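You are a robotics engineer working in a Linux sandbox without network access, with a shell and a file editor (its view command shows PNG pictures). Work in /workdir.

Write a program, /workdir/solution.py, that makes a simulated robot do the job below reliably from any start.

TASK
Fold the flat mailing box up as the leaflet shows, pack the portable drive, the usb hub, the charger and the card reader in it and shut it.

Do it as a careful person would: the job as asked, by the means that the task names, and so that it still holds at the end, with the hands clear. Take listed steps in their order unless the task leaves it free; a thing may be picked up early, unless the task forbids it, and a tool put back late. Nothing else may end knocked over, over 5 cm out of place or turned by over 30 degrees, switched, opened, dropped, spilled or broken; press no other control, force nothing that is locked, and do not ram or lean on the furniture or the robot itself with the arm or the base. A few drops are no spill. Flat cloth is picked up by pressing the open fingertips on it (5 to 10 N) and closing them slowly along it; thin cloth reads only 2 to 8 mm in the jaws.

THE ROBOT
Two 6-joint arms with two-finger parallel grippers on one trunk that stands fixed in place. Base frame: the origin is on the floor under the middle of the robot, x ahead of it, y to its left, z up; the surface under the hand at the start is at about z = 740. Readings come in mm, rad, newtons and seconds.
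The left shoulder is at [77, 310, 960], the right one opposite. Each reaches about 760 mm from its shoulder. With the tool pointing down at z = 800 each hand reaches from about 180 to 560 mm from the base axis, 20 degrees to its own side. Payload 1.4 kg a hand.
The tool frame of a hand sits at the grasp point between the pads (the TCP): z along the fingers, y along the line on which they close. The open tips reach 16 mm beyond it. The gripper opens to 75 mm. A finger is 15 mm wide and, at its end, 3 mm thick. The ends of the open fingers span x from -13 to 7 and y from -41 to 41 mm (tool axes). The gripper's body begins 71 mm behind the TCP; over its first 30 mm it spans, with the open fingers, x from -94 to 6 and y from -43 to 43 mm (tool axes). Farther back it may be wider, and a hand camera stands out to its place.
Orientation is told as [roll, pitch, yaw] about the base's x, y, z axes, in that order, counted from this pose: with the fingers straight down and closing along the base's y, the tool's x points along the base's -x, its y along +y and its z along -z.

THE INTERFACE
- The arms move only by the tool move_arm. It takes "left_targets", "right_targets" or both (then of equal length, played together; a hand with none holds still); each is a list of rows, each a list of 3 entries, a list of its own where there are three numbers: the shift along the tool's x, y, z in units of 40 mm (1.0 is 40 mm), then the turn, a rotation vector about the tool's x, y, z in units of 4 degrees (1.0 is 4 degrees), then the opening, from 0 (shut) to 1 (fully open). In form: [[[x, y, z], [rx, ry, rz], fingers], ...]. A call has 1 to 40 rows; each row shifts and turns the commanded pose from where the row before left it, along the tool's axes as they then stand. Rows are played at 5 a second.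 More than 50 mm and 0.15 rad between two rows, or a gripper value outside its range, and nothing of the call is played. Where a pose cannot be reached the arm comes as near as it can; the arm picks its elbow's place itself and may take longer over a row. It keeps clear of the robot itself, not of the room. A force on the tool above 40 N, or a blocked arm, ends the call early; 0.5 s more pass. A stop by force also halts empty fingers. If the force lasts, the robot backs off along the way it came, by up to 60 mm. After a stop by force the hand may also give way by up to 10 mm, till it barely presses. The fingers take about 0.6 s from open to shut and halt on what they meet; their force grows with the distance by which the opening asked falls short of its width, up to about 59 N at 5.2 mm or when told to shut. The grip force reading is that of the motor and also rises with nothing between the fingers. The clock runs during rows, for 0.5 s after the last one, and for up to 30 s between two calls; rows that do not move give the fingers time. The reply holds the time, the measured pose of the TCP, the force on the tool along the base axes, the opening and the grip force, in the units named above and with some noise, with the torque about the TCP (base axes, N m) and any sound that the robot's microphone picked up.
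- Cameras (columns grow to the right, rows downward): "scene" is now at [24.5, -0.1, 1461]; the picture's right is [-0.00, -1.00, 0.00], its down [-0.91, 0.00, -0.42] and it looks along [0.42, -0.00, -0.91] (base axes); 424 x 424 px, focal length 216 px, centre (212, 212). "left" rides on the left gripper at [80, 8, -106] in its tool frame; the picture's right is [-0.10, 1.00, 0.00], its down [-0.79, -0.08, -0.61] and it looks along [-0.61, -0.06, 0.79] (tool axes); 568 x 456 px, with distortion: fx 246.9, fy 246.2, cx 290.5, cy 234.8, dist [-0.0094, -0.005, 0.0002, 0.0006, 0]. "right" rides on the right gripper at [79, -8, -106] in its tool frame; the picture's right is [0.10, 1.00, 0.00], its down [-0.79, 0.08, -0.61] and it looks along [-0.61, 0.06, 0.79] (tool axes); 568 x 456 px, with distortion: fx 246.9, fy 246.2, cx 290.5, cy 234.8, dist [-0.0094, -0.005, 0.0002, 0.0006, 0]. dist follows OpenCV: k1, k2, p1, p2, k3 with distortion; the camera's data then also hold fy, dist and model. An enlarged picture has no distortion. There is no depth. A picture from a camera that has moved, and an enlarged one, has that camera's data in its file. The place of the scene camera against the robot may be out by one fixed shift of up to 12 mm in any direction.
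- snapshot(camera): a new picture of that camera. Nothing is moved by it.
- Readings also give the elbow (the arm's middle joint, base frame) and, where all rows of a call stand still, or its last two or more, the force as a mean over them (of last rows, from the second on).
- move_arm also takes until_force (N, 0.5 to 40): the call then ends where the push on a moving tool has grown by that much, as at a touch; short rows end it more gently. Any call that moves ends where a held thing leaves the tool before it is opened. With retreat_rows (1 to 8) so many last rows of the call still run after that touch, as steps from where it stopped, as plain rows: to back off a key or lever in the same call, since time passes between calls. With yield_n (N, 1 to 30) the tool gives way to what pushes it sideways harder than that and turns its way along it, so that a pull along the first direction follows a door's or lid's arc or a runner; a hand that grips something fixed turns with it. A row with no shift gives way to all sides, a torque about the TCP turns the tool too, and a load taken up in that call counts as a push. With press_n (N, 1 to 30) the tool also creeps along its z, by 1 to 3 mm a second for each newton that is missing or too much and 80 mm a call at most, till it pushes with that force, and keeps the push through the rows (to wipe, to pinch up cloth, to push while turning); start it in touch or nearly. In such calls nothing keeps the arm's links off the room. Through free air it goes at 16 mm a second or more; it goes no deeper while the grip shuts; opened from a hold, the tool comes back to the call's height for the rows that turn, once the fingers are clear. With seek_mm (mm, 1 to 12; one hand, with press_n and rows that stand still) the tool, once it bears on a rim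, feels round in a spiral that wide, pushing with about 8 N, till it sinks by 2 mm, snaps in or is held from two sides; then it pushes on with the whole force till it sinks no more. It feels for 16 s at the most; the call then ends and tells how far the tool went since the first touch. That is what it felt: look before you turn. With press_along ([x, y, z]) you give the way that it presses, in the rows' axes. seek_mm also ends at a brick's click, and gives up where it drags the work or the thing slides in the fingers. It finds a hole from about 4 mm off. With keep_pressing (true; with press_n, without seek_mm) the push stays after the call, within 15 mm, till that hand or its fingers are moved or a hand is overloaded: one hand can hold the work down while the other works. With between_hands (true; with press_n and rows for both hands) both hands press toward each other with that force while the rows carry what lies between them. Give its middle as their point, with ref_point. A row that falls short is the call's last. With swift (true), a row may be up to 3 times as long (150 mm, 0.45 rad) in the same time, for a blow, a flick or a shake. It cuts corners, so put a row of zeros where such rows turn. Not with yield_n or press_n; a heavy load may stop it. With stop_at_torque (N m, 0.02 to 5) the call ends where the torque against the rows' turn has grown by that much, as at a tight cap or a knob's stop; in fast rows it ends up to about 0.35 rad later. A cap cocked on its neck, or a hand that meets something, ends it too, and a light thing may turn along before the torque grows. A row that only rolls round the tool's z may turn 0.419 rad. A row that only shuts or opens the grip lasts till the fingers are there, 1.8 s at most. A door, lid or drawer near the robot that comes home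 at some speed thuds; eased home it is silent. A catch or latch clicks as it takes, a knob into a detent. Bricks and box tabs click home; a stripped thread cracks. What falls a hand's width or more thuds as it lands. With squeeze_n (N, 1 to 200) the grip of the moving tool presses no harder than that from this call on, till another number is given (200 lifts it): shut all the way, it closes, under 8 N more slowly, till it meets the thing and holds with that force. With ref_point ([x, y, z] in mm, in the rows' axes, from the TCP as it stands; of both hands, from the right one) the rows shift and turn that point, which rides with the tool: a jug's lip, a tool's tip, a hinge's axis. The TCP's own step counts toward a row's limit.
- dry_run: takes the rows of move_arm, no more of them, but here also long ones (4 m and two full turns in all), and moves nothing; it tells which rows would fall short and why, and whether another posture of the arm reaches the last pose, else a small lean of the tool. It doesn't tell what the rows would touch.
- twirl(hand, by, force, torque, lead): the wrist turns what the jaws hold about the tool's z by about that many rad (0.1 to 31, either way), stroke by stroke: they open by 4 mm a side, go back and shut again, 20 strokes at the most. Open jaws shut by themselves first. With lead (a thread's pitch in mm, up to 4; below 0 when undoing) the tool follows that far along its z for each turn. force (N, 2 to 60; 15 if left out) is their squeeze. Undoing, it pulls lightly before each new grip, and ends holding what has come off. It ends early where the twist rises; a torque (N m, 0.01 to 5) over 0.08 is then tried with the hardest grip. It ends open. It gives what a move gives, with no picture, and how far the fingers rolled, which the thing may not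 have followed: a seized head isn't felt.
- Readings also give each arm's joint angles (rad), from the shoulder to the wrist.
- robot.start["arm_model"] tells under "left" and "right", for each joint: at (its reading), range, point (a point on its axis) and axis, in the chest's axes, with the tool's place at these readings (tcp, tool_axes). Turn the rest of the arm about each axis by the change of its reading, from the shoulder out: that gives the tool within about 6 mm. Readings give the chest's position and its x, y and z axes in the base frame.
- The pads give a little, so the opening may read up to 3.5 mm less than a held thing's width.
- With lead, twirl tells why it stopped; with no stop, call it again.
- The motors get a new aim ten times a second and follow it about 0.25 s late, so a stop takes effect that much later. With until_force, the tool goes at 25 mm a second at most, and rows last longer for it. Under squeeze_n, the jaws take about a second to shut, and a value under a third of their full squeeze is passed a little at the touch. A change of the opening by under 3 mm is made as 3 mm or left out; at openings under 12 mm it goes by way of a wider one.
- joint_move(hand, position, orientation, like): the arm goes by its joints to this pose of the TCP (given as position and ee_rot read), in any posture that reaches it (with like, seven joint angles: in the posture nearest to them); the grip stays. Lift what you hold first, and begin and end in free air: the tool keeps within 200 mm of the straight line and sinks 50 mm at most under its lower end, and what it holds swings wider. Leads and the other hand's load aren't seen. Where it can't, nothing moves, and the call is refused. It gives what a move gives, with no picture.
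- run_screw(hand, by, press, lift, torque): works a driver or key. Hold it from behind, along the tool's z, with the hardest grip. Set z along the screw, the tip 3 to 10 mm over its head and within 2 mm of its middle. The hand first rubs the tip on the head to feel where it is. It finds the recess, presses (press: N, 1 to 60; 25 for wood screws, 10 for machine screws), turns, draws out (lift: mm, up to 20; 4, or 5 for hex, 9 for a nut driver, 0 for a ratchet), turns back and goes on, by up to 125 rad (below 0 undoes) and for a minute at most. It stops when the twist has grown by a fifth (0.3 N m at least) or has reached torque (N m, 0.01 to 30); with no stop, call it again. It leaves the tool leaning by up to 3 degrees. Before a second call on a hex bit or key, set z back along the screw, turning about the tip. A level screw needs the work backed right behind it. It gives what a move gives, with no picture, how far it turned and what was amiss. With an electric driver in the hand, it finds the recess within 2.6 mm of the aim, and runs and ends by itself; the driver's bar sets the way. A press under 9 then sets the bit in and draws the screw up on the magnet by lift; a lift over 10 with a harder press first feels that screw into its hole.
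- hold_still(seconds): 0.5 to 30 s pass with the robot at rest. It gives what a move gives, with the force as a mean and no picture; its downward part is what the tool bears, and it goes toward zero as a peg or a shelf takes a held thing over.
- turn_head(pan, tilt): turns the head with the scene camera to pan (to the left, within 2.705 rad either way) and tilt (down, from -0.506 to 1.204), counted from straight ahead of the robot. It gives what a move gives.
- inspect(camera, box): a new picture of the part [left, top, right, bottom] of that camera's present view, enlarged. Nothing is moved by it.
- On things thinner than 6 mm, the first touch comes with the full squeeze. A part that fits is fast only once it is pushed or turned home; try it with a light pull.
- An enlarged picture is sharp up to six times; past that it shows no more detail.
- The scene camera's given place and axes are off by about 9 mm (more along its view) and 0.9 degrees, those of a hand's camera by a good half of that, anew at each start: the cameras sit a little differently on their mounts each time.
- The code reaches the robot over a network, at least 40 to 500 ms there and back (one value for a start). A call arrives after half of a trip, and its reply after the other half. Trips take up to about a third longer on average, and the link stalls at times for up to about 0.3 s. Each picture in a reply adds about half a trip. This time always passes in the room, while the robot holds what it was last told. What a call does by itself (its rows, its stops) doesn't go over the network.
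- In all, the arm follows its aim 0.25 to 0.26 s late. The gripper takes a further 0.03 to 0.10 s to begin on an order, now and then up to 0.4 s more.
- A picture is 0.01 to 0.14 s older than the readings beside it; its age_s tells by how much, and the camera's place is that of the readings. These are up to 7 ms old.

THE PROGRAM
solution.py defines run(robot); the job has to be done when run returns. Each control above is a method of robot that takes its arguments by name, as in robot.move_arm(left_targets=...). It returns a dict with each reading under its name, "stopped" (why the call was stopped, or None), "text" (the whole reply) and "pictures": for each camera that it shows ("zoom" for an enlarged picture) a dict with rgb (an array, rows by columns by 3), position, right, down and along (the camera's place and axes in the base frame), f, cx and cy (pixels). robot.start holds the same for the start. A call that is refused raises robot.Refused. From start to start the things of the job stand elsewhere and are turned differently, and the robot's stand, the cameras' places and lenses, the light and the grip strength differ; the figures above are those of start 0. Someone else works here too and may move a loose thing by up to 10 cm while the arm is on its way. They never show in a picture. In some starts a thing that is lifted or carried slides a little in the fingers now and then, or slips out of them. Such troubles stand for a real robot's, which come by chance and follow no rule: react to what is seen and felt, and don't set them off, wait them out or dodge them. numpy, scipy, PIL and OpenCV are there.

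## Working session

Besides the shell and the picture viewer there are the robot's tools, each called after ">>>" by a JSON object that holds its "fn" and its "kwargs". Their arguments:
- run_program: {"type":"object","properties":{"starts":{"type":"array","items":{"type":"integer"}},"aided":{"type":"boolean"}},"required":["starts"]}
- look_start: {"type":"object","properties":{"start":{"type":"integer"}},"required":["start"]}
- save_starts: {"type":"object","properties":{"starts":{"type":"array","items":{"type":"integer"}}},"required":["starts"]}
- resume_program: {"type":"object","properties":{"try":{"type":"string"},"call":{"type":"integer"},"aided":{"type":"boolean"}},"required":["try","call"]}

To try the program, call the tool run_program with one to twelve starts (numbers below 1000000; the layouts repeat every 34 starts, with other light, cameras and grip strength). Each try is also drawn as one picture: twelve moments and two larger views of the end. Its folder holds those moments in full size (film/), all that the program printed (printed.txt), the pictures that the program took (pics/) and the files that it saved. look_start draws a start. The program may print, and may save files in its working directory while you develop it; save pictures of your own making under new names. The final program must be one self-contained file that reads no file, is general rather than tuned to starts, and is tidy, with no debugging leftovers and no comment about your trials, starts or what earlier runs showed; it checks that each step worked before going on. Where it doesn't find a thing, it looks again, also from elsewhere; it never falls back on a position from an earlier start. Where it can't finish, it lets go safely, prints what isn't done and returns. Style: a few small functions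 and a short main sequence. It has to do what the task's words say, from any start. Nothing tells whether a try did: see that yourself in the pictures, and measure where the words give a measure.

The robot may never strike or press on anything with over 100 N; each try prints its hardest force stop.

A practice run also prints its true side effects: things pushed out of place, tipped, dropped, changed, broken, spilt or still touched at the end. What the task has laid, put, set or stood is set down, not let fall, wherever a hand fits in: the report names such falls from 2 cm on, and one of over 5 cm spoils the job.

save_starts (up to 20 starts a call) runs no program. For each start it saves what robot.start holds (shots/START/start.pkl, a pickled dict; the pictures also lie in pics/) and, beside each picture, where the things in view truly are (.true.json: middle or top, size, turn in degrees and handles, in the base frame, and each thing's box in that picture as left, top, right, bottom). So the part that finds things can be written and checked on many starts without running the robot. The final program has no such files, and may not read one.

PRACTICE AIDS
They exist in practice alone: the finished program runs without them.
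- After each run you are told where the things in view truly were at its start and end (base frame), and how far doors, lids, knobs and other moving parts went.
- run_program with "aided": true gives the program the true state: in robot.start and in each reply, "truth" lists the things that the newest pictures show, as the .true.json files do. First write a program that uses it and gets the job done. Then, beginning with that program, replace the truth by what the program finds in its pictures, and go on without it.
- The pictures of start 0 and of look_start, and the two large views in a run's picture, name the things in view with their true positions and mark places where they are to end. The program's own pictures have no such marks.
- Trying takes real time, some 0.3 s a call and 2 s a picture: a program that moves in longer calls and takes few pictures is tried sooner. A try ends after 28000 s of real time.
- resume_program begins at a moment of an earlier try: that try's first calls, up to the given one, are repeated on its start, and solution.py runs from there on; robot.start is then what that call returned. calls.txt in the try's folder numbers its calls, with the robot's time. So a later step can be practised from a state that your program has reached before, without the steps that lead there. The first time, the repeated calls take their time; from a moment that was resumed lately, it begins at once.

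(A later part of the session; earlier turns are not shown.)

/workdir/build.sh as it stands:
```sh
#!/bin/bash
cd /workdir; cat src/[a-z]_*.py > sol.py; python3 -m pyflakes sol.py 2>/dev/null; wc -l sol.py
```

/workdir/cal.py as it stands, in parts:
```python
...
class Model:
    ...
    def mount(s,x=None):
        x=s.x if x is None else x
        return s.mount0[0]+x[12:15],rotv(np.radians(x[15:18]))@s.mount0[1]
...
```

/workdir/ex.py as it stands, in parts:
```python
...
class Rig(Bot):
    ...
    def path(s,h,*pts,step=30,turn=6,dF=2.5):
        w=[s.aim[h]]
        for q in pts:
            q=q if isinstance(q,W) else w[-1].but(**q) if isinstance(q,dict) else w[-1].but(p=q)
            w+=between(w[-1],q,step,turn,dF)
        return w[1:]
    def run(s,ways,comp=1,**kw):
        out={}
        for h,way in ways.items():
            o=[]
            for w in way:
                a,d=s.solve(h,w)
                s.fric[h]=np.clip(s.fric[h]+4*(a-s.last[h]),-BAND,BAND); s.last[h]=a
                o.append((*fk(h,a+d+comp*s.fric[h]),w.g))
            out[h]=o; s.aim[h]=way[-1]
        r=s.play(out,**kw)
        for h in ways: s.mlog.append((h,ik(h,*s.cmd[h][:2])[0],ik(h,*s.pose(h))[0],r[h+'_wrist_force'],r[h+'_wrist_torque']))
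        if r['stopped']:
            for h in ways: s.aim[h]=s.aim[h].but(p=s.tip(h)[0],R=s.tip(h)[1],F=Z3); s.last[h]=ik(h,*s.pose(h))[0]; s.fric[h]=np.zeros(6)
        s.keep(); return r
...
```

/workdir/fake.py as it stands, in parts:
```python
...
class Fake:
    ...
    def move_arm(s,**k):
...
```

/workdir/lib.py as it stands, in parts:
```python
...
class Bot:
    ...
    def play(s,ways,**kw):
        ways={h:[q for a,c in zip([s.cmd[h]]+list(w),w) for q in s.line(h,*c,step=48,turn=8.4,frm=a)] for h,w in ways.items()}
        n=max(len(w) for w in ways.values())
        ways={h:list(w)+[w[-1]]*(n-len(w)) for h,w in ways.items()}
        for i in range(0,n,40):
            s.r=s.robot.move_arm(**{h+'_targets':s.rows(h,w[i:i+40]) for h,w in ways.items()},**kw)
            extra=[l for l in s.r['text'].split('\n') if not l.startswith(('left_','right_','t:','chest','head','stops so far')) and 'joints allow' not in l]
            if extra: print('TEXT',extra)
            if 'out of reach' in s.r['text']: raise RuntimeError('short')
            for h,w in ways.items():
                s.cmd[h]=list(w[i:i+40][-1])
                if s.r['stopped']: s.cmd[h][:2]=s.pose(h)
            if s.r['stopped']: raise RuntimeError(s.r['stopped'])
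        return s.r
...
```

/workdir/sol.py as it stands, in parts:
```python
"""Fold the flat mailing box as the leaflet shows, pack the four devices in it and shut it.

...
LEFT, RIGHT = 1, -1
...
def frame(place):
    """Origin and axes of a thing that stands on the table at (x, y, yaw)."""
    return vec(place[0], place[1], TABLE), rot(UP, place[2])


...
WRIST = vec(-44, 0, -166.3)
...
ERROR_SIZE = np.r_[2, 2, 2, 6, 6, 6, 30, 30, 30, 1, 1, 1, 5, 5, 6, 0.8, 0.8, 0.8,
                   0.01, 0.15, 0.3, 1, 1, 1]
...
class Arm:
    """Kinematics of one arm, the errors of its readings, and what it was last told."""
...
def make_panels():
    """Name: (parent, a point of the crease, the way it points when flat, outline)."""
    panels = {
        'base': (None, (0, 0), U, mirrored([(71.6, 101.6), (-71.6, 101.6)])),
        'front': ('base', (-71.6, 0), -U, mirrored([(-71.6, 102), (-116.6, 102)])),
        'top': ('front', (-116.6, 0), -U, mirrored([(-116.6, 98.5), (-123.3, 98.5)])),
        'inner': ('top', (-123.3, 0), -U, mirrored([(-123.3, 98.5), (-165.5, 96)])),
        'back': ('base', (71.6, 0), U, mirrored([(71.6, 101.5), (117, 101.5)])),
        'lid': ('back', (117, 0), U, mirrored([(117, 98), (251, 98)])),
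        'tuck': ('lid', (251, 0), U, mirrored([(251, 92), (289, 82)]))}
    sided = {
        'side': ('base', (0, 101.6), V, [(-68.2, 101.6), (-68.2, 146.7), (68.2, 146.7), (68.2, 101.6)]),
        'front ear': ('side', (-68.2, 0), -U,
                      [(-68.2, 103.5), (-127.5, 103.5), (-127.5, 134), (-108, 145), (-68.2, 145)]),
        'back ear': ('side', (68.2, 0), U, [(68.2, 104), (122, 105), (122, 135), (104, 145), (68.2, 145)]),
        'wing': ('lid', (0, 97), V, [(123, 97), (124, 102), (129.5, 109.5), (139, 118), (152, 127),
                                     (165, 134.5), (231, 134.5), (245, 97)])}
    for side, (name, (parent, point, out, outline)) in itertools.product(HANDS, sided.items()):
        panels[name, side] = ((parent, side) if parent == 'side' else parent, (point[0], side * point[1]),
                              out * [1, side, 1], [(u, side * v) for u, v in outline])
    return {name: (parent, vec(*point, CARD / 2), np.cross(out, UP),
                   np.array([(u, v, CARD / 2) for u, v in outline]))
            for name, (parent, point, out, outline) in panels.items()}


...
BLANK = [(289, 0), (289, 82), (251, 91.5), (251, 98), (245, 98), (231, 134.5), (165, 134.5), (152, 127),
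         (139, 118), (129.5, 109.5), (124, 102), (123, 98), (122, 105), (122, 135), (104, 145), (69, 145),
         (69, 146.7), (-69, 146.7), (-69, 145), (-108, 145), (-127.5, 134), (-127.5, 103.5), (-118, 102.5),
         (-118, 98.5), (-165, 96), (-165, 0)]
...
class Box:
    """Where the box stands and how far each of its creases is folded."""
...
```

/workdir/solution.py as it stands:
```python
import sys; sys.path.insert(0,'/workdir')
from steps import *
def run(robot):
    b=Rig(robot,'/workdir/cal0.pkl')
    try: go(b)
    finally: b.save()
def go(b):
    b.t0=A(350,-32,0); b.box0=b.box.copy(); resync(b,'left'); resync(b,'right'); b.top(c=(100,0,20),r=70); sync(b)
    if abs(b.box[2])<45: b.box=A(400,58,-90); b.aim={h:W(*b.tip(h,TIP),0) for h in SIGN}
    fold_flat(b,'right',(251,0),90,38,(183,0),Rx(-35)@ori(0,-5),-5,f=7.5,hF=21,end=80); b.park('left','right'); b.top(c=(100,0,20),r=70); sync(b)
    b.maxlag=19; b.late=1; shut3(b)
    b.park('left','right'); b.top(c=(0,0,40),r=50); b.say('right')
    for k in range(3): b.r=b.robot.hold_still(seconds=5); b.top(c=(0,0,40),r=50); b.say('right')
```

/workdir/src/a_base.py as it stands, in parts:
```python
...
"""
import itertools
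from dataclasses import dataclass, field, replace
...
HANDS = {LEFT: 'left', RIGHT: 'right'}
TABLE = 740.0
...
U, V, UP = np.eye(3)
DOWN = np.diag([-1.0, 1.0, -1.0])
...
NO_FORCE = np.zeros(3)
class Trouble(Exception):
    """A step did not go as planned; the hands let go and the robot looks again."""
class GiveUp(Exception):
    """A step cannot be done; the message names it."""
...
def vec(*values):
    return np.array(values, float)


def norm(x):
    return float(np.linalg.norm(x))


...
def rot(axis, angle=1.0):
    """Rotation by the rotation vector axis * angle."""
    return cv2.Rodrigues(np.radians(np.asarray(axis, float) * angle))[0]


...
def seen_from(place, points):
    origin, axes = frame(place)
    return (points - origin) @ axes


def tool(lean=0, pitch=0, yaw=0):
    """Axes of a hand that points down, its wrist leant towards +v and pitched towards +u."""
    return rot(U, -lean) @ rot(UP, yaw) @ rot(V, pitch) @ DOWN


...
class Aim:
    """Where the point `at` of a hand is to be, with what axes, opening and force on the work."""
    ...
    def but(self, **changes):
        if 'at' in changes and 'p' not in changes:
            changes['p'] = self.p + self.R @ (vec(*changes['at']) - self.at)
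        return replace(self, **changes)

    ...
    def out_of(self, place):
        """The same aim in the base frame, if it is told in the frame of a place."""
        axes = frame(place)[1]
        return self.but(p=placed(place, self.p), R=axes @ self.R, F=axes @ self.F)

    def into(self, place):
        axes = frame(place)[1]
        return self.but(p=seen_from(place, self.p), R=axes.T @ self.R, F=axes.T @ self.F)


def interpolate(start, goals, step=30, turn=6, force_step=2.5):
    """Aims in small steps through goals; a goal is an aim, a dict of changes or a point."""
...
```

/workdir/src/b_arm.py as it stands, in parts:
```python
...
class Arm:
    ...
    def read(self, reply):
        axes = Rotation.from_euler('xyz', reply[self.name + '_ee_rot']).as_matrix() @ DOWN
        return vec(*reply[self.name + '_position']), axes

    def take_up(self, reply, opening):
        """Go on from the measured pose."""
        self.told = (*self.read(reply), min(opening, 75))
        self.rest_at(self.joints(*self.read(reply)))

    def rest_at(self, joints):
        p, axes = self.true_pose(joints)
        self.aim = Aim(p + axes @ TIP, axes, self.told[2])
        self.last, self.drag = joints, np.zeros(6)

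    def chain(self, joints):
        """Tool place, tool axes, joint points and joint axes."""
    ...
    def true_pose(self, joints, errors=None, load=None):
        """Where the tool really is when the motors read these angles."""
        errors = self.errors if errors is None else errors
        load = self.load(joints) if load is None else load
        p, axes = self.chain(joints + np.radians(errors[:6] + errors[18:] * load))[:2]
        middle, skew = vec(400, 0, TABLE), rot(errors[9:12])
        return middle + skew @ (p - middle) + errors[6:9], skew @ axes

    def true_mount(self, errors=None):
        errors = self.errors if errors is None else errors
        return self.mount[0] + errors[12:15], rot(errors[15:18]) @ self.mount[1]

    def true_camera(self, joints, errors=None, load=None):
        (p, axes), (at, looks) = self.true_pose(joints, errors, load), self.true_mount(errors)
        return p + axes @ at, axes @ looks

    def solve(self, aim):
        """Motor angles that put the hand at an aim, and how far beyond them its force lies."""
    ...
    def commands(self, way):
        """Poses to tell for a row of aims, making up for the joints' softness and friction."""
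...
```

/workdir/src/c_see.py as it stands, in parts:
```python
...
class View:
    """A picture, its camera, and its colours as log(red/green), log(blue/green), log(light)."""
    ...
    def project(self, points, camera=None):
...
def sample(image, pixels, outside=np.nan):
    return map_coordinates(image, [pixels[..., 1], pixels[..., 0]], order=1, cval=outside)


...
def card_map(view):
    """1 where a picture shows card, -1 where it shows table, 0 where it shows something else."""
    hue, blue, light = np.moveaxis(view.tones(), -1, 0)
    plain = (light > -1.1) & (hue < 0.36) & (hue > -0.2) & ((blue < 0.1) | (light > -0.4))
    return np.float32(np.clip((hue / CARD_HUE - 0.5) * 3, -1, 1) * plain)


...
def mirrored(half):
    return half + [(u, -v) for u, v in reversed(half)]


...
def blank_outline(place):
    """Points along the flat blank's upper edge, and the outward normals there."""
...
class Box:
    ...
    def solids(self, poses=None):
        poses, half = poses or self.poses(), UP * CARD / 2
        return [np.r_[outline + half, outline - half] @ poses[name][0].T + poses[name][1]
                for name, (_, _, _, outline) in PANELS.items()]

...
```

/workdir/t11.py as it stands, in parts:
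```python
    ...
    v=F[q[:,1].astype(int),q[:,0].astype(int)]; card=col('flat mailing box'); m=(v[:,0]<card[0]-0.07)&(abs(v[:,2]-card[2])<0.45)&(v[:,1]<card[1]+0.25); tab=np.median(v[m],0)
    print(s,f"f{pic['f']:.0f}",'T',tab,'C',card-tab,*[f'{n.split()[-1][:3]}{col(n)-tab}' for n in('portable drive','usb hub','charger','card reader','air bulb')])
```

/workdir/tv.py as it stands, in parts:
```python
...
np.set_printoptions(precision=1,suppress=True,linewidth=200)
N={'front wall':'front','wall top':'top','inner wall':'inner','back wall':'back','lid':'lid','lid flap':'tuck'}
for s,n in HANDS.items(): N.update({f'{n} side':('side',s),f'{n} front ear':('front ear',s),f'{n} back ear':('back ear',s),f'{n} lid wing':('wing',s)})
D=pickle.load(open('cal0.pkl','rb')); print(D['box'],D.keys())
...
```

```bash
cd /workdir; cat > src/d_rig.py <<'E'
# ------------------------------------------------------------------------------------ the robot

WORLD = vec(0, 0, 0)


class Rig:
    """The robot and the box. Aims are told in the box frame unless another place is given."""

    def __init__(self, robot):
        self.robot, self.reply = robot, robot.start
        self.arms = {side: Arm(side, robot.start) for side in HANDS}
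        self.box = Box(WORLD)
        self.scene = View(robot.start['pictures']['scene'])
        self.scene_fix = np.zeros(3), np.eye(3)
        self.clicks = 0

    def joints(self, side):
        return self.arms[side].joints(*self.arms[side].read(self.reply))

    def opening(self, side):
        return self.reply[HANDS[side] + '_opening']

    def aim(self, side):
        return self.arms[side].aim.into(self.box.place)

    def tip(self, side):
        """Where the aimed point of a hand has got to."""
        p, axes = self.arms[side].true_pose(self.joints(side))
        return seen_from(self.box.place, p + axes @ self.arms[side].aim.at)

    def can(self, side, *aims):
        return all(self.arms[side].can(aim.out_of(self.box.place)) for aim in aims)

    def first_reachable(self, side, aims, rise=60):
        for aim in aims:
            if self.can(side, aim, aim.but(p=aim.p + rise * UP, F=NO_FORCE)):
                return aim
        raise Trouble(f'the {HANDS[side]} hand cannot reach')

    def play(self, poses, **options):
        """Move hands through poses; one that has fewer rows waits at its last."""
        rows = {side: self.arms[side].rows(own) for side, own in poses.items()}
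        count = max(map(len, rows.values()))
        for own in rows.values():
            (_, _, fingers), end = own[-1]
            own += [([[0, 0, 0], [0, 0, 0], fingers], end)] * (count - len(own))
        for first in range(0, count, 40):
            targets = {}
            for side, own in rows.items():
                targets[HANDS[side] + '_targets'] = [row for row, _ in own[first:first + 40]]
                self.arms[side].told = own[first:first + 40][-1][1]
            self.reply = self.robot.move_arm(**targets, **options)
            self.clicks += self.reply['text'].count('click')
            if self.reply['stopped'] or 'out of reach' in self.reply['text']:
                for side in rows:
                    self.arms[side].take_up(self.reply, self.arms[side].told[2])
                raise Trouble(self.reply['stopped'] or 'a pose was out of reach')

    def move_both(self, goals, step=30, turn=6, force_step=2.5, slack=25, **options):
        """Take each hand through its goals, all in the same time."""
        ways = {side: interpolate(self.aim(side), own, step, turn, force_step) for side, own in goals.items()}
        count = max(map(len, ways.values()))
        ways = {side: [way[(k * len(way) - 1) // count].out_of(self.box.place) for k in range(1, count + 1)]
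                for side, way in ways.items()}
        self.play({side: self.arms[side].commands(way) for side, way in ways.items()}, **options)
        for side in goals:
            if norm(self.aim(side).p - self.tip(side)) > slack:
                raise Trouble(f'the {HANDS[side]} hand is not where it should be')

    def move(self, side, *goals, **options):
        self.move_both({side: goals}, **options)

    def swing_joints(self, goals):
        """Go by the joints, through free air; goals are pairs of joint angles and opening."""
        self.play({side: self.arms[side].swing(*goal) for side, goal in goals.items()})
        for side, (joints, _) in goals.items():
            self.arms[side].rest_at(joints)

    def swing(self, aims):
        solved = {side: self.arms[side].solve(aim.out_of(self.box.place)) for side, aim in aims.items()}
        if min(room for _, _, room in solved.values()) < 0.02:
            raise Trouble('a hand cannot reach')
        self.swing_joints({side: (solved[side][0], aim.g) for side, aim in aims.items()})
        for side, aim in aims.items():
            self.arms[side].aim = aim.out_of(self.box.place)

    def park(self, *sides):
        """Take the hands out of the scene camera's way."""
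        goals = {}
        for side in sides or HANDS:
            arm, home = self.arms[side], vec(250, 390 * side, 985)
            if norm(arm.told[0] - home) > 1:
                goals[side] = arm.joints(home, tool(yaw=20 * side)), arm.told[2]
        if goals:
            self.swing_joints(goals)

    def let_go(self):
        """Ease off, open what grips, draw back along the fingers and make the commands known again."""
        for side, arm in self.arms.items():
            p, axes = arm.read(self.reply)
            opening = arm.told[2] if self.opening(side) < 1.5 else min(75, self.opening(side) + 12)
            back = p - 50 * axes[:, 2]
            way = [(p, axes, opening)] * 4 + [(back, axes, opening), (back + 70 * UP, axes, opening)]
            if p[2] < TABLE + 200:
                with suppress(Trouble):
                    self.play({side: way}, squeeze_n=200)
            with suppress(self.robot.Refused):
                self.reply = self.robot.joint_move(
                    hand=arm.name, position=self.reply[arm.name + '_position'],
                    orientation=self.reply[arm.name + '_ee_rot'], like=self.reply[arm.name + '_joint angles'])
            arm.take_up(self.reply, opening)
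        with suppress(Trouble):
            self.park()

    def scene_view(self, points=None):
        """A picture of the scene camera, enlarged to the points if any are given."""
        self.park()
        if points is None:
            view = self.scene = View(self.robot.snapshot(camera='scene')['pictures']['scene'])
        else:
            pixels, size = self.scene.project(points), len(self.scene.light)
            half = min(np.ptp(pixels, axis=0).max() / 2 + 12, size / 2)
            middle = np.clip((pixels.min(0) + pixels.max(0)) / 2, half, size - half)
            part = [int(x) for x in (*(middle - half), *(middle + half))]
            view = View(self.robot.inspect(camera='scene', box=part)['pictures']['zoom'])
        view.camera = view.camera[0] + self.scene_fix[0], self.scene_fix[1] @ view.camera[1]
        return view

    def hand_view(self, side):
        view = View(self.robot.snapshot(camera=HANDS[side])['pictures'][HANDS[side]])
        view.camera = self.arms[side].true_camera(self.joints(side))
        return view

    def look(self, *unknown):
        """Find the box again, and the angles of the creases named."""
        for attempt in range(4):
            before = self.box.place
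            view = self.scene_view(np.concatenate(self.box.solids()) if attempt != 1 else table_corners())
            if self.box.fit(view, unknown, moved=attempt == 1) > 0.45 and norm(self.box.place - before) < 25:
                return view
        raise GiveUp('finding the box')


def table_corners():
    return np.array(list(itertools.product((170, 700), (-400, 400), [TABLE])))


E
cat > src/e_calibrate.py <<'E'
# ------------------------------------------------------------------------------------ calibration
# The flat blank is a pattern of known shape. The scene camera and both hand cameras are matched to
# its outline, which ties the arms, the cameras and the table together.

def find_blank(view):
    """Search the whole table for the flat blank: how well it fits, and its place."""
    x, y = np.meshgrid(np.arange(0, 950, 4), np.arange(-550, 550, 4), indexing='ij')
    cards = np.float32(sample(card_map(view), view.project(np.dstack([x, y, 0 * x + TABLE])), -1) / 2)
    found, disc = [], np.ones((11, 11), np.uint8)
    for yaw in range(-60, 61, 2):
        outline = (np.array(mirrored(BLANK)) @ rot(UP, yaw)[:2, :2].T)[:, ::-1] / 4 + 85
        mask = cv2.fillPoly(np.zeros((171, 171), np.uint8), [np.int32(np.round(outline))], 1)
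        inner, outer = mask - cv2.erode(mask, disc), cv2.dilate(mask, disc) - mask
        pattern = np.float32((mask / mask.sum() + inner / inner.sum()) / 2 - outer / outer.sum())
        scores = cv2.filter2D(cards, -1, pattern, borderType=cv2.BORDER_CONSTANT)
        best = np.unravel_index(scores.argmax(), scores.shape)
        found.append((scores[best], x[best], y[best], yaw))
    return max(found)[0], vec(*max(found)[1:])


def find_edges(view, pixels, normals, reach):
    """How far along each normal the card ends, and how clear that edge is."""
    steps = np.arange(-reach - 4, reach + 4.01, 0.5)
    lines, across = pixels[:, None] + normals[:, None] * steps[:, None], normals[:, None, ::-1] * [1, -1]
    hue = np.mean([sample(view.colour[..., 0], lines + across * k) for k in (-1.5, 0, 1.5)], 0)
    drop = convolve1d(np.nan_to_num(hue), np.r_[-np.ones(6), 0, np.ones(6)] / 6, axis=1)
    light = sample(view.light, lines, 0)
    even = minimum_filter1d(light, 15) > np.maximum(0.6 * maximum_filter1d(light, 15), 45)
    drop = np.where(even & (abs(steps) <= reach) & (drop < 0.2), drop, 0)
    best = np.clip(np.argmax(drop * (1 - 0.3 * (steps / reach) ** 2), 1), 1, len(steps) - 2)
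    before, peak, after = (drop[np.arange(len(pixels)), best + k] for k in (-1, 0, 1))
    between = np.clip((before - after) / 2 / np.minimum(before - 2 * peak + after, -1e-9), -1, 1)
    return steps[best] + 0.5 * between * ((before > 0) & (after > 0)), peak


@dataclass
class Edges:
    """Points of the blank's outline, the pixels where a view shows them and the edge's normals there."""
    view: View
    points: np.ndarray
    pixels: np.ndarray
    normals: np.ndarray

    def misses(self, camera, points=None):
        shown = self.view.project(self.points if points is None else points, camera)
        return ((shown - self.pixels) * self.normals).sum(1)

    def only(self, keep):
        return Edges(self.view, self.points[keep], self.pixels[keep], self.normals[keep])


def match_blank(view, place, reaches):
    """Move a view's camera till the blank's outline lies on the picture's edges; give those edges."""
    points, outward = blank_outline(place)
    (at, axes), change = view.camera, np.zeros(6)

    def camera(change):
        return at + change[:3], rot(change[3:], 0.3) @ axes

    for reach in reaches:
        pixels = view.project(points)
        normals = (view.project(points + np.cross(UP, outward)) - pixels)[:, ::-1] * [1, -1]
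        normals /= np.linalg.norm(normals, axis=1)[:, None] + 1e-9
        normals *= np.sign(((view.project(points + outward) - pixels) * normals).sum(1))[:, None]
        offsets, clearness = find_edges(view, pixels, normals, reach)
        edges = Edges(view, points, pixels + normals * offsets[:, None], normals).only(clearness > 0.055)
        change = least_squares(lambda x: np.r_[edges.misses(camera(x)), x / 30], change,
                               loss='cauchy', f_scale=max(0.7, reach / 5)).x
        view.camera = camera(change)
    near = abs(edges.misses(view.camera)) < 1.2
    return edges.only(near) if near.sum() > max(90, 0.8 * len(near)) else None


def point_camera(view, place):
    """Turn a view's camera, by up to 13 degrees, till the blank's outline lies near the card's edges."""
    points, outward = (part[::3] for part in blank_outline(place))
    lit = cv2.erode(view.light, np.ones((5, 5))) > 50
    hue = np.where(lit, cv2.GaussianBlur(view.colour[..., 0], (0, 0), 2), np.nan)

    def score(camera):
        inner, outer = (sample(hue, view.project(points + k * outward, camera)) for k in (-9, 9))
        return np.where(inner - outer < 0.2, np.clip(inner - outer, -0.05, 0.1), 0).sum()

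    turns = itertools.product(np.arange(-13, 13.1, 1.3), np.arange(-13, 13.1, 1.3), range(-9, 10, 3))
    view.camera = max(((view.camera[0], view.camera[1] @ rot(turn)) for turn in turns), key=score)


def finger_end(side):
    return vec(6, 38.6 * side, 16)


def find_fingertip(view, mount, side):
    """The pixel where an open finger ends in its own camera's picture, or nan."""
    guess, root = (view.project(finger_end(side) + vec(0, 2.2 * side, -24) * k, mount) for k in (0, 1))
    along = (guess - root) / norm(guess - root)
    across = vec(-along[1], along[0])
    s, t = np.meshgrid(np.arange(-45, 28, 0.25), np.arange(-30, 30, 0.25), indexing='ij')
    red = cv2.GaussianBlur(np.float32(view.picture['rgb'][..., 0]), (0, 0), 0.5)
    patch = sample(red, guess + s[..., None] * along + t[..., None] * across)
    dark, bright = np.percentile(patch[:40], 15), np.median(patch[-100:])
    labels = cv2.connectedComponents(np.uint8(patch < (dark + bright) / 2))[1]
    finger = labels == np.bincount(labels[0], minlength=2)[1:].argmax() + 1
    width = finger.sum(1)
    end = np.nonzero(width >= 8)[0].max(initial=0)
    if bright < 1.7 * dark or not 40 <= end <= len(width) - 8 or width[end - 20] > 50 or width[end - 39] > 70:
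        return vec(np.nan, np.nan)
    rows = slice(end - 14, end - 4)
    return guess + along * s[end, 0] + across * t[rows][finger[rows]].mean()


def fit_arm(arm, sights):
    """Find the errors of an arm that explain what its camera saw: the blank, and its own fingertips."""
    view, loads = sights[0][1].view, [arm.load(joints) for joints, _, _ in sights]
    tips = [tips for _, _, tips in sights if np.isfinite(tips).all()]

    def misses(errors):
        parts = [errors / ERROR_SIZE]
        for (joints, edges, _), load in zip(sights, loads):
            parts.append(edges.misses(arm.true_camera(joints, errors, load)) * 4.5 / len(edges.points) ** 0.5)
        if tips:
            ends = view.project(np.array([finger_end(side) for side in HANDS]), arm.true_mount(errors))
            parts.append((ends - np.median(tips, 0)).ravel() / 0.15)
        return np.concatenate(parts)

    fit = least_squares(misses, arm.errors, x_scale=ERROR_SIZE, max_nfev=12)
    arm.errors = fit.x
    return np.sqrt(2 * fit.cost / len(sights))


def viewing_poses(arm, place, chance):
    """Joint angles of varied poses over the table from which the hand's camera sees much of the blank."""
    points, poses = blank_outline(place)[0], []
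    while len(poses) < 22:
        p = chance.uniform((290, -120, TABLE + 85), (500, 120, TABLE + 140))
        yaw, pitch, roll = chance.uniform((-110, -25, -30), (110, 30, 30))
        axes = tool(0, pitch, yaw - 30 * arm.side) @ rot(U, roll)
        camera = p + axes @ arm.mount[0]
        x, y, z = ((points - camera) @ axes @ arm.mount[1]).T
        in_sight = np.sum((abs(x) < z) & (y < 0.25 * z) & (y > -0.85 * z))
        if (in_sight >= (170 if poses else 220) and camera[0] > 220 and (p + axes @ WRIST)[0] < 560
                and arm.can(Aim(p, axes, 75, at=np.zeros(3)), 0.2)):
            poses.append(arm.joints(p, axes))
    return poses[:1] + sorted(poses[1:], key=lambda joints: joints[5])


def calibrate_arm(rig, side, chance):
    arm, sights = rig.arms[side], []
    arm.errors = np.zeros(len(ERROR_SIZE))
    for joints in viewing_poses(arm, rig.box.place, chance):
        rig.swing_joints({side: (joints, 75)})
        rig.reply = rig.robot.hold_still(seconds=0.5)
        view = rig.hand_view(side)
        if len(sights) < 2:
            point_camera(view, rig.box.place)
        edges = match_blank(view, rig.box.place, (20, 12, 6, 3))
        if edges:
            sights.append((rig.joints(side), edges, [find_fingertip(view, arm.mount, k) for k in HANDS]))
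            if len(sights) < 5:
                fit_arm(arm, sights)
    return len(sights) >= 14 and fit_arm(arm, sights) < 12


def locate_blank(rig):
    """Find the blank with the scene camera, turning the head if it has to."""
    for pan, tilt in ((0, 1.0), (0, 1.1), (0.2, 1.0), (-0.2, 1.0)):
        rig.robot.turn_head(pan=pan, tilt=tilt)
        score, place = find_blank(rig.scene_view())
        view = rig.scene_view(blank_outline(place)[0])
        (at, axes), edges = view.camera, match_blank(view, place, (10, 6, 3))
        if score > 0.4 and edges:
            rig.box = Box(place)
            rig.scene_fix = view.camera[0] - at, view.camera[1] @ axes.T
            return
    raise GiveUp('finding the flat box')


def calibrate(rig):
    """Calibrate the scene camera and each arm; an arm is done again if the blank moved meanwhile."""
    locate_blank(rig)
    rig.look()
    chance = np.random.default_rng(2)
    for side in HANDS:
        for _ in range(3):
            before, good = rig.box.place, calibrate_arm(rig, side, chance)
            rig.look()
            if good and norm(rig.box.place - before) < 2:
                break
        else:
            raise GiveUp(f'calibrating the {HANDS[side]} arm')
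    middles = {arm: arm.joints(vec(360, 0, TABLE + 40), DOWN) for arm in rig.arms.values()}
    shift = np.mean([arm.chain(j)[0] - arm.true_pose(j)[0] for arm, j in middles.items()], 0) * [1, 1, 0]
    for arm in rig.arms.values():
        arm.errors[6:9] += shift
    rig.scene_fix = rig.scene_fix[0] + shift, rig.scene_fix[1]
    rig.box.place = rig.box.place + shift


E
sed -i 's/^import itertools$/import itertools\nfrom contextlib import suppress/' src/a_base.py; ./build.sh; python3 - <<'E'
import pickle
D=pickle.load(open('/workdir/runs/064_start0/log.pkl','rb'))
print([(e['pic']['rgb'].shape,e['pic']['f']) for e in D[0]][:4], D[0][0]['pic'].keys())
E
cat runs/007_start0/printed.txt | head; cat runs/007_start9/printed.txt | head; cat fake.py
```

```text
836 sol.py
[((424, 424, 3), 215.6), ((424, 424, 3), 653.1), ((424, 424, 3), 653.1), ((424, 424, 3), 761.9)] dict_keys(['position', 'right', 'down', 'along', 'f', 'cx', 'cy', 'age_s', 'rgb'])
blank 0.82 [371.  -32.2   0.2] 337 0.22 [-1.1 -2.3 -0.7] [ 0.2 -0.1  0. ]
blank 0.78 [422.   11.5 -29.3] 341 0.19 [-5.  -6.1 12.4] [0.6 0.1 0. ]
bad 11 148
"""offline stand-in for the robot: checks that every aim of solution.py can be reached"""
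import sys,pickle,runpy,numpy as np
from lib import *
class Fake:
    class Refused(Exception): pass
    def __init__(s):
        s.start=pickle.load(open('shots/0/start.pkl','rb')); s.r=dict(s.start); s.P={h:list(readpose(s.r,h)) for h in ('left','right')}; s.t=0
    def move_arm(s,**k):
        r=dict(s.r); r['text']='t:'; r['stopped']=None
        for h in s.P:
            for d,w,g in k.get(h+'_targets',[]):
                p,R=s.P[h]; assert np.linalg.norm(d)*40<=50 and np.radians(np.linalg.norm(w)*4)<=0.15,(d,w)
                s.P[h]=[p+R@A(*d)*40,R@rotv(np.radians(A(*w)*4))]; r[h+'_opening']=75*g
            r[h+'_position']=s.P[h][0]; r[h+'_ee_rot']=Rot.from_matrix(s.P[h][1]@R0).as_euler('xyz')
        import coll; print('%.0f'%coll.gap(ik('left',*s.P['left'])[0],ik('right',*s.P['right'])[0]),end=' ')
        s.t+=0.8+0.2*max(len(v) for n,v in k.items() if n.endswith('targets')); s.r=r; return r
    def __getattr__(s,n): return lambda **k:dict(s.r,pictures=dict(s.start['pictures'],zoom=s.start['pictures']['scene']))
import ex; ex.Rig.say=lambda *a:0; ex.Rig.save=lambda *a:0
import steps; steps.resync=lambda *a:0
tip=ex.Rig.tip
ex.Rig.tip=lambda s,h,at=None:(s.aim[h].p,s.aim[h].R) if at is None else tip(s,h,at)
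f=Fake(); runpy.run_path('solution.py')['run'](f); print('ok',f.t)
```

```bash
cd /workdir; python3 - <<'E'
import re
p='src/e_calibrate.py'; s=open(p).read()
s=s.replace('''        view = rig.scene_view(blank_outline(place)[0])
        (at, axes), edges = view.camera, match_blank(view, place, (10, 6, 3))
        if score > 0.4 and edges:
            rig.box = Box(place)
            rig.scene_fix''','''        view, rig.box = rig.scene_view(blank_outline(place)[0]), Box(place)
        rig.box.fit(view)
        at, axes = view.camera
        if score > 0.4 and match_blank(view, rig.box.place, (10, 6, 3)):
            rig.scene_fix''')
open(p,'w').write(s)
E
cat > harness.py <<'E'
"""development only: wraps sol.py with printing and saved states"""
import sys,pickle,copy,time,glob,traceback,inspect
sys.path.insert(0,'/workdir')
import numpy as np, sol, coll
from sol import *
np.set_printoptions(precision=1,suppress=True,linewidth=200)
N={'front wall':'front','wall top':'top','inner wall':'inner','back wall':'back','lid':'lid','lid flap':'tuck'}
for s,n in HANDS.items(): N.update({f'{n} side':('side',s),f'{n} front ear':('front ear',s),f'{n} back ear':('back ear',s),f'{n} lid wing':('wing',s)})
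SHORT={v:''.join(w[0] for w in k.split()).upper() for k,v in N.items()}
STATES={}; LOOKS=[]; VERBOSE=[1]; LAST={}
def truth_of(r):
    T={t['name'].replace('flat mailing box ',''):t for t in r.get('truth',[])}
    folds={N[n]:t['now'] for n,t in T.items() if n in N and 'now' in t}; t=T.get('flat mailing box')
    return folds,(None if t is None else vec(t['centre'][0],t['centre'][1],(t['yaw']+270)%360-180)),T
def changes(r):
    folds,place,T=truth_of(r); out=[f'{SHORT[k]}={v:.0f}' for k,v in folds.items() if abs(LAST.get(k,0)-v)>1.5]
    LAST.update({k:v for k,v in folds.items() if abs(LAST.get(k,0)-v)>1.5})
    if place is not None and (norm(place-LAST.get('place',0))>1.5 or T['flat mailing box']['tilt']):
        LAST['place']=place; out.append(f"@{place[0]:.0f},{place[1]:.0f},{place[2]:.0f}"+(f" tilt{T['flat mailing box']['tilt']}" if T['flat mailing box']['tilt'] else ''))
    for n in ('portable drive','usb hub','charger','card reader'):
        if n in T:
            p=vec(*T[n]['centre'],T[n]['yaw'])
            if norm(p-LAST.get(n,0))>2.5: LAST[n]=p; out.append(f"{n.split()[-1][:3]}:{p[0]:.0f},{p[1]:.0f},{p[2]-740:.0f},y{p[3]:.0f}"+(f",t{T[n]['tilt']}" if T[n]['tilt'] else ''))
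    return ' '.join(out)
def caller():
    fr=[f for f in inspect.stack(0) if f.filename.endswith(('sol.py','solution.py')) and f.function not in('play','move','move_both','swing','swing_joints','<lambda>','<dictcomp>','<listcomp>')]
    return f'{fr[0].function}:{fr[0].lineno}' if fr else '?'
class Spy:
    def __init__(s,robot): s.robot=robot; s.n=0; s.last=robot.start; s.Refused=robot.Refused; s.start=robot.start
    def __getattr__(s,name):
        def call(**k):
            s.last=getattr(s.robot,name)(**k); s.n+=1; return s.last
        return call
_play=Rig.play
def play(rig,poses,**k):
    try: _play(rig,poses,**k)
    except Trouble as e: print('   TROUBLE in play:',e); raise
    finally:
        r=rig.reply; who=caller(); gap=coll.gap(rig.joints(LEFT),rig.joints(RIGHT))
        extra=[l for l in r['text'].split('\n') if not l.startswith(('left_','right_','t:','chest','head','stops so far')) and 'joints allow' not in l]
        free=who.startswith(('park','calibrate')) or inspect.stack(0)[1].function=='swing_joints'
        ch=changes(r)
        if VERBOSE[0] and not free or extra or ch and VERBOSE[0]:
            s=f'{rig.robot.n} {who}'
            for h in ([] if free else poses):
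                F=frame(rig.box.place)[1].T@r[HANDS[h]+'_wrist_force']
                s+=f" {HANDS[h][0]}{np.round(rig.tip(h)).astype(int)} lag{np.round(rig.aim(h).p-rig.tip(h)).astype(int)} F{np.round(F).astype(int)}"+(f' o{rig.opening(h):.1f}' if rig.opening(h)>0.5 else '')
            print(' '.join(s.split()).replace('[ ','['),ch,f'GAP{gap:.0f}' if gap<35 else '',*extra)
Rig.play=play
def keep(rig):
    STATES[round(rig.robot.last['t'],1)]=copy.deepcopy({k:v for k,v in rig.__dict__.items() if k not in('robot','reply','scene')}|{'cam':rig.scene.camera,'pic':{k:v for k,v in rig.scene.picture.items()}})
_fit=Box.fit
def fit(box,view,unknown=(),moved=False):
    prior=copy.deepcopy(box); t=time.time(); q=_fit(box,view,unknown,moved); r=RIG[0].robot.last
    folds,place,T=truth_of(r); LOOKS.append(dict(pic=view.picture,camera=view.camera,prior=prior,unknown=unknown,moved=moved,folds=folds,place=place,T=T))
    print(f"{RIG[0].robot.n} t{r['t']:.0f} LOOK q{q:.2f} {box.place} true-{'' if place is None else place-box.place}",' '.join(f"{SHORT[k]}={box.folds[k]:.0f}({folds.get(k,np.nan):.0f})" for k in unknown),f'{time.time()-t:.1f}s')
    return q
Box.fit=fit
_look=Rig.look
def look(rig,*a,**k):
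    v=_look(rig,*a,**k); keep(rig); return v
Rig.look=look
RIG=[None]
def begin(robot):
    rig=RIG[0]=Rig.__new__(Rig); spy=Spy(robot); t=round(robot.start['t'],1)
    if t<1: rig.__init__(spy); return rig
    for f in sorted(glob.glob('/workdir/runs/*/rigs.pkl'))[::-1]:
        S=pickle.load(open(f,'rb'))
        for k,st in S.items():
            if abs(k-t)<0.45 and all(norm(st['arms'][h].told[0]-vec(*robot.start[HANDS[h]+'_position']))<25 for h in HANDS):
                print('state from',f,k); rig.__dict__.update(st); rig.robot=spy; rig.reply=robot.start; rig.scene=View(st['pic']); rig.scene.camera=st['cam']; return rig
    raise RuntimeError('no state')
def drive(robot,plan):
    rig=begin(robot); t0=time.time()
    try: plan(rig)
    except (Trouble,GiveUp) as e: print('ENDED',repr(e)); traceback.print_exc(limit=-3,file=sys.stdout)
    finally:
        print(f"end t={rig.robot.last['t']:.0f} calls={rig.robot.n} real={time.time()-t0:.0f} cpu={time.process_time():.0f}")
        for st in list(STATES.values())[:-1]: st['pic']['rgb']=st['pic']['rgb'][::1]
        pickle.dump(STATES,open('rigs.pkl','wb')); pickle.dump(LOOKS,open('looks.pkl','wb'))
E
cat > solution.py <<'E'
import sys; sys.path.insert(0,'/workdir')
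from harness import *
def plan(rig):
    fa=sol.fit_arm
    def spy(arm,sights):
        r=fa(arm,sights)
        if len(sights)>5: print(arm.name,len(sights),f'{r:.1f}',sum(np.isfinite(s[2]).all() for s in sights),arm.errors)
        return r
    sol.fit_arm=spy
    calibrate(rig); rig.look()
    v=rig.scene_view(table_corners()); pickle.dump((v.picture,v.camera,rig.box,rig.arms,truth_of(rig.robot.last)),open('survey.pkl','wb'))
def run(robot): drive(robot,plan)
E
./build.sh
```

```text
836 sol.py
```

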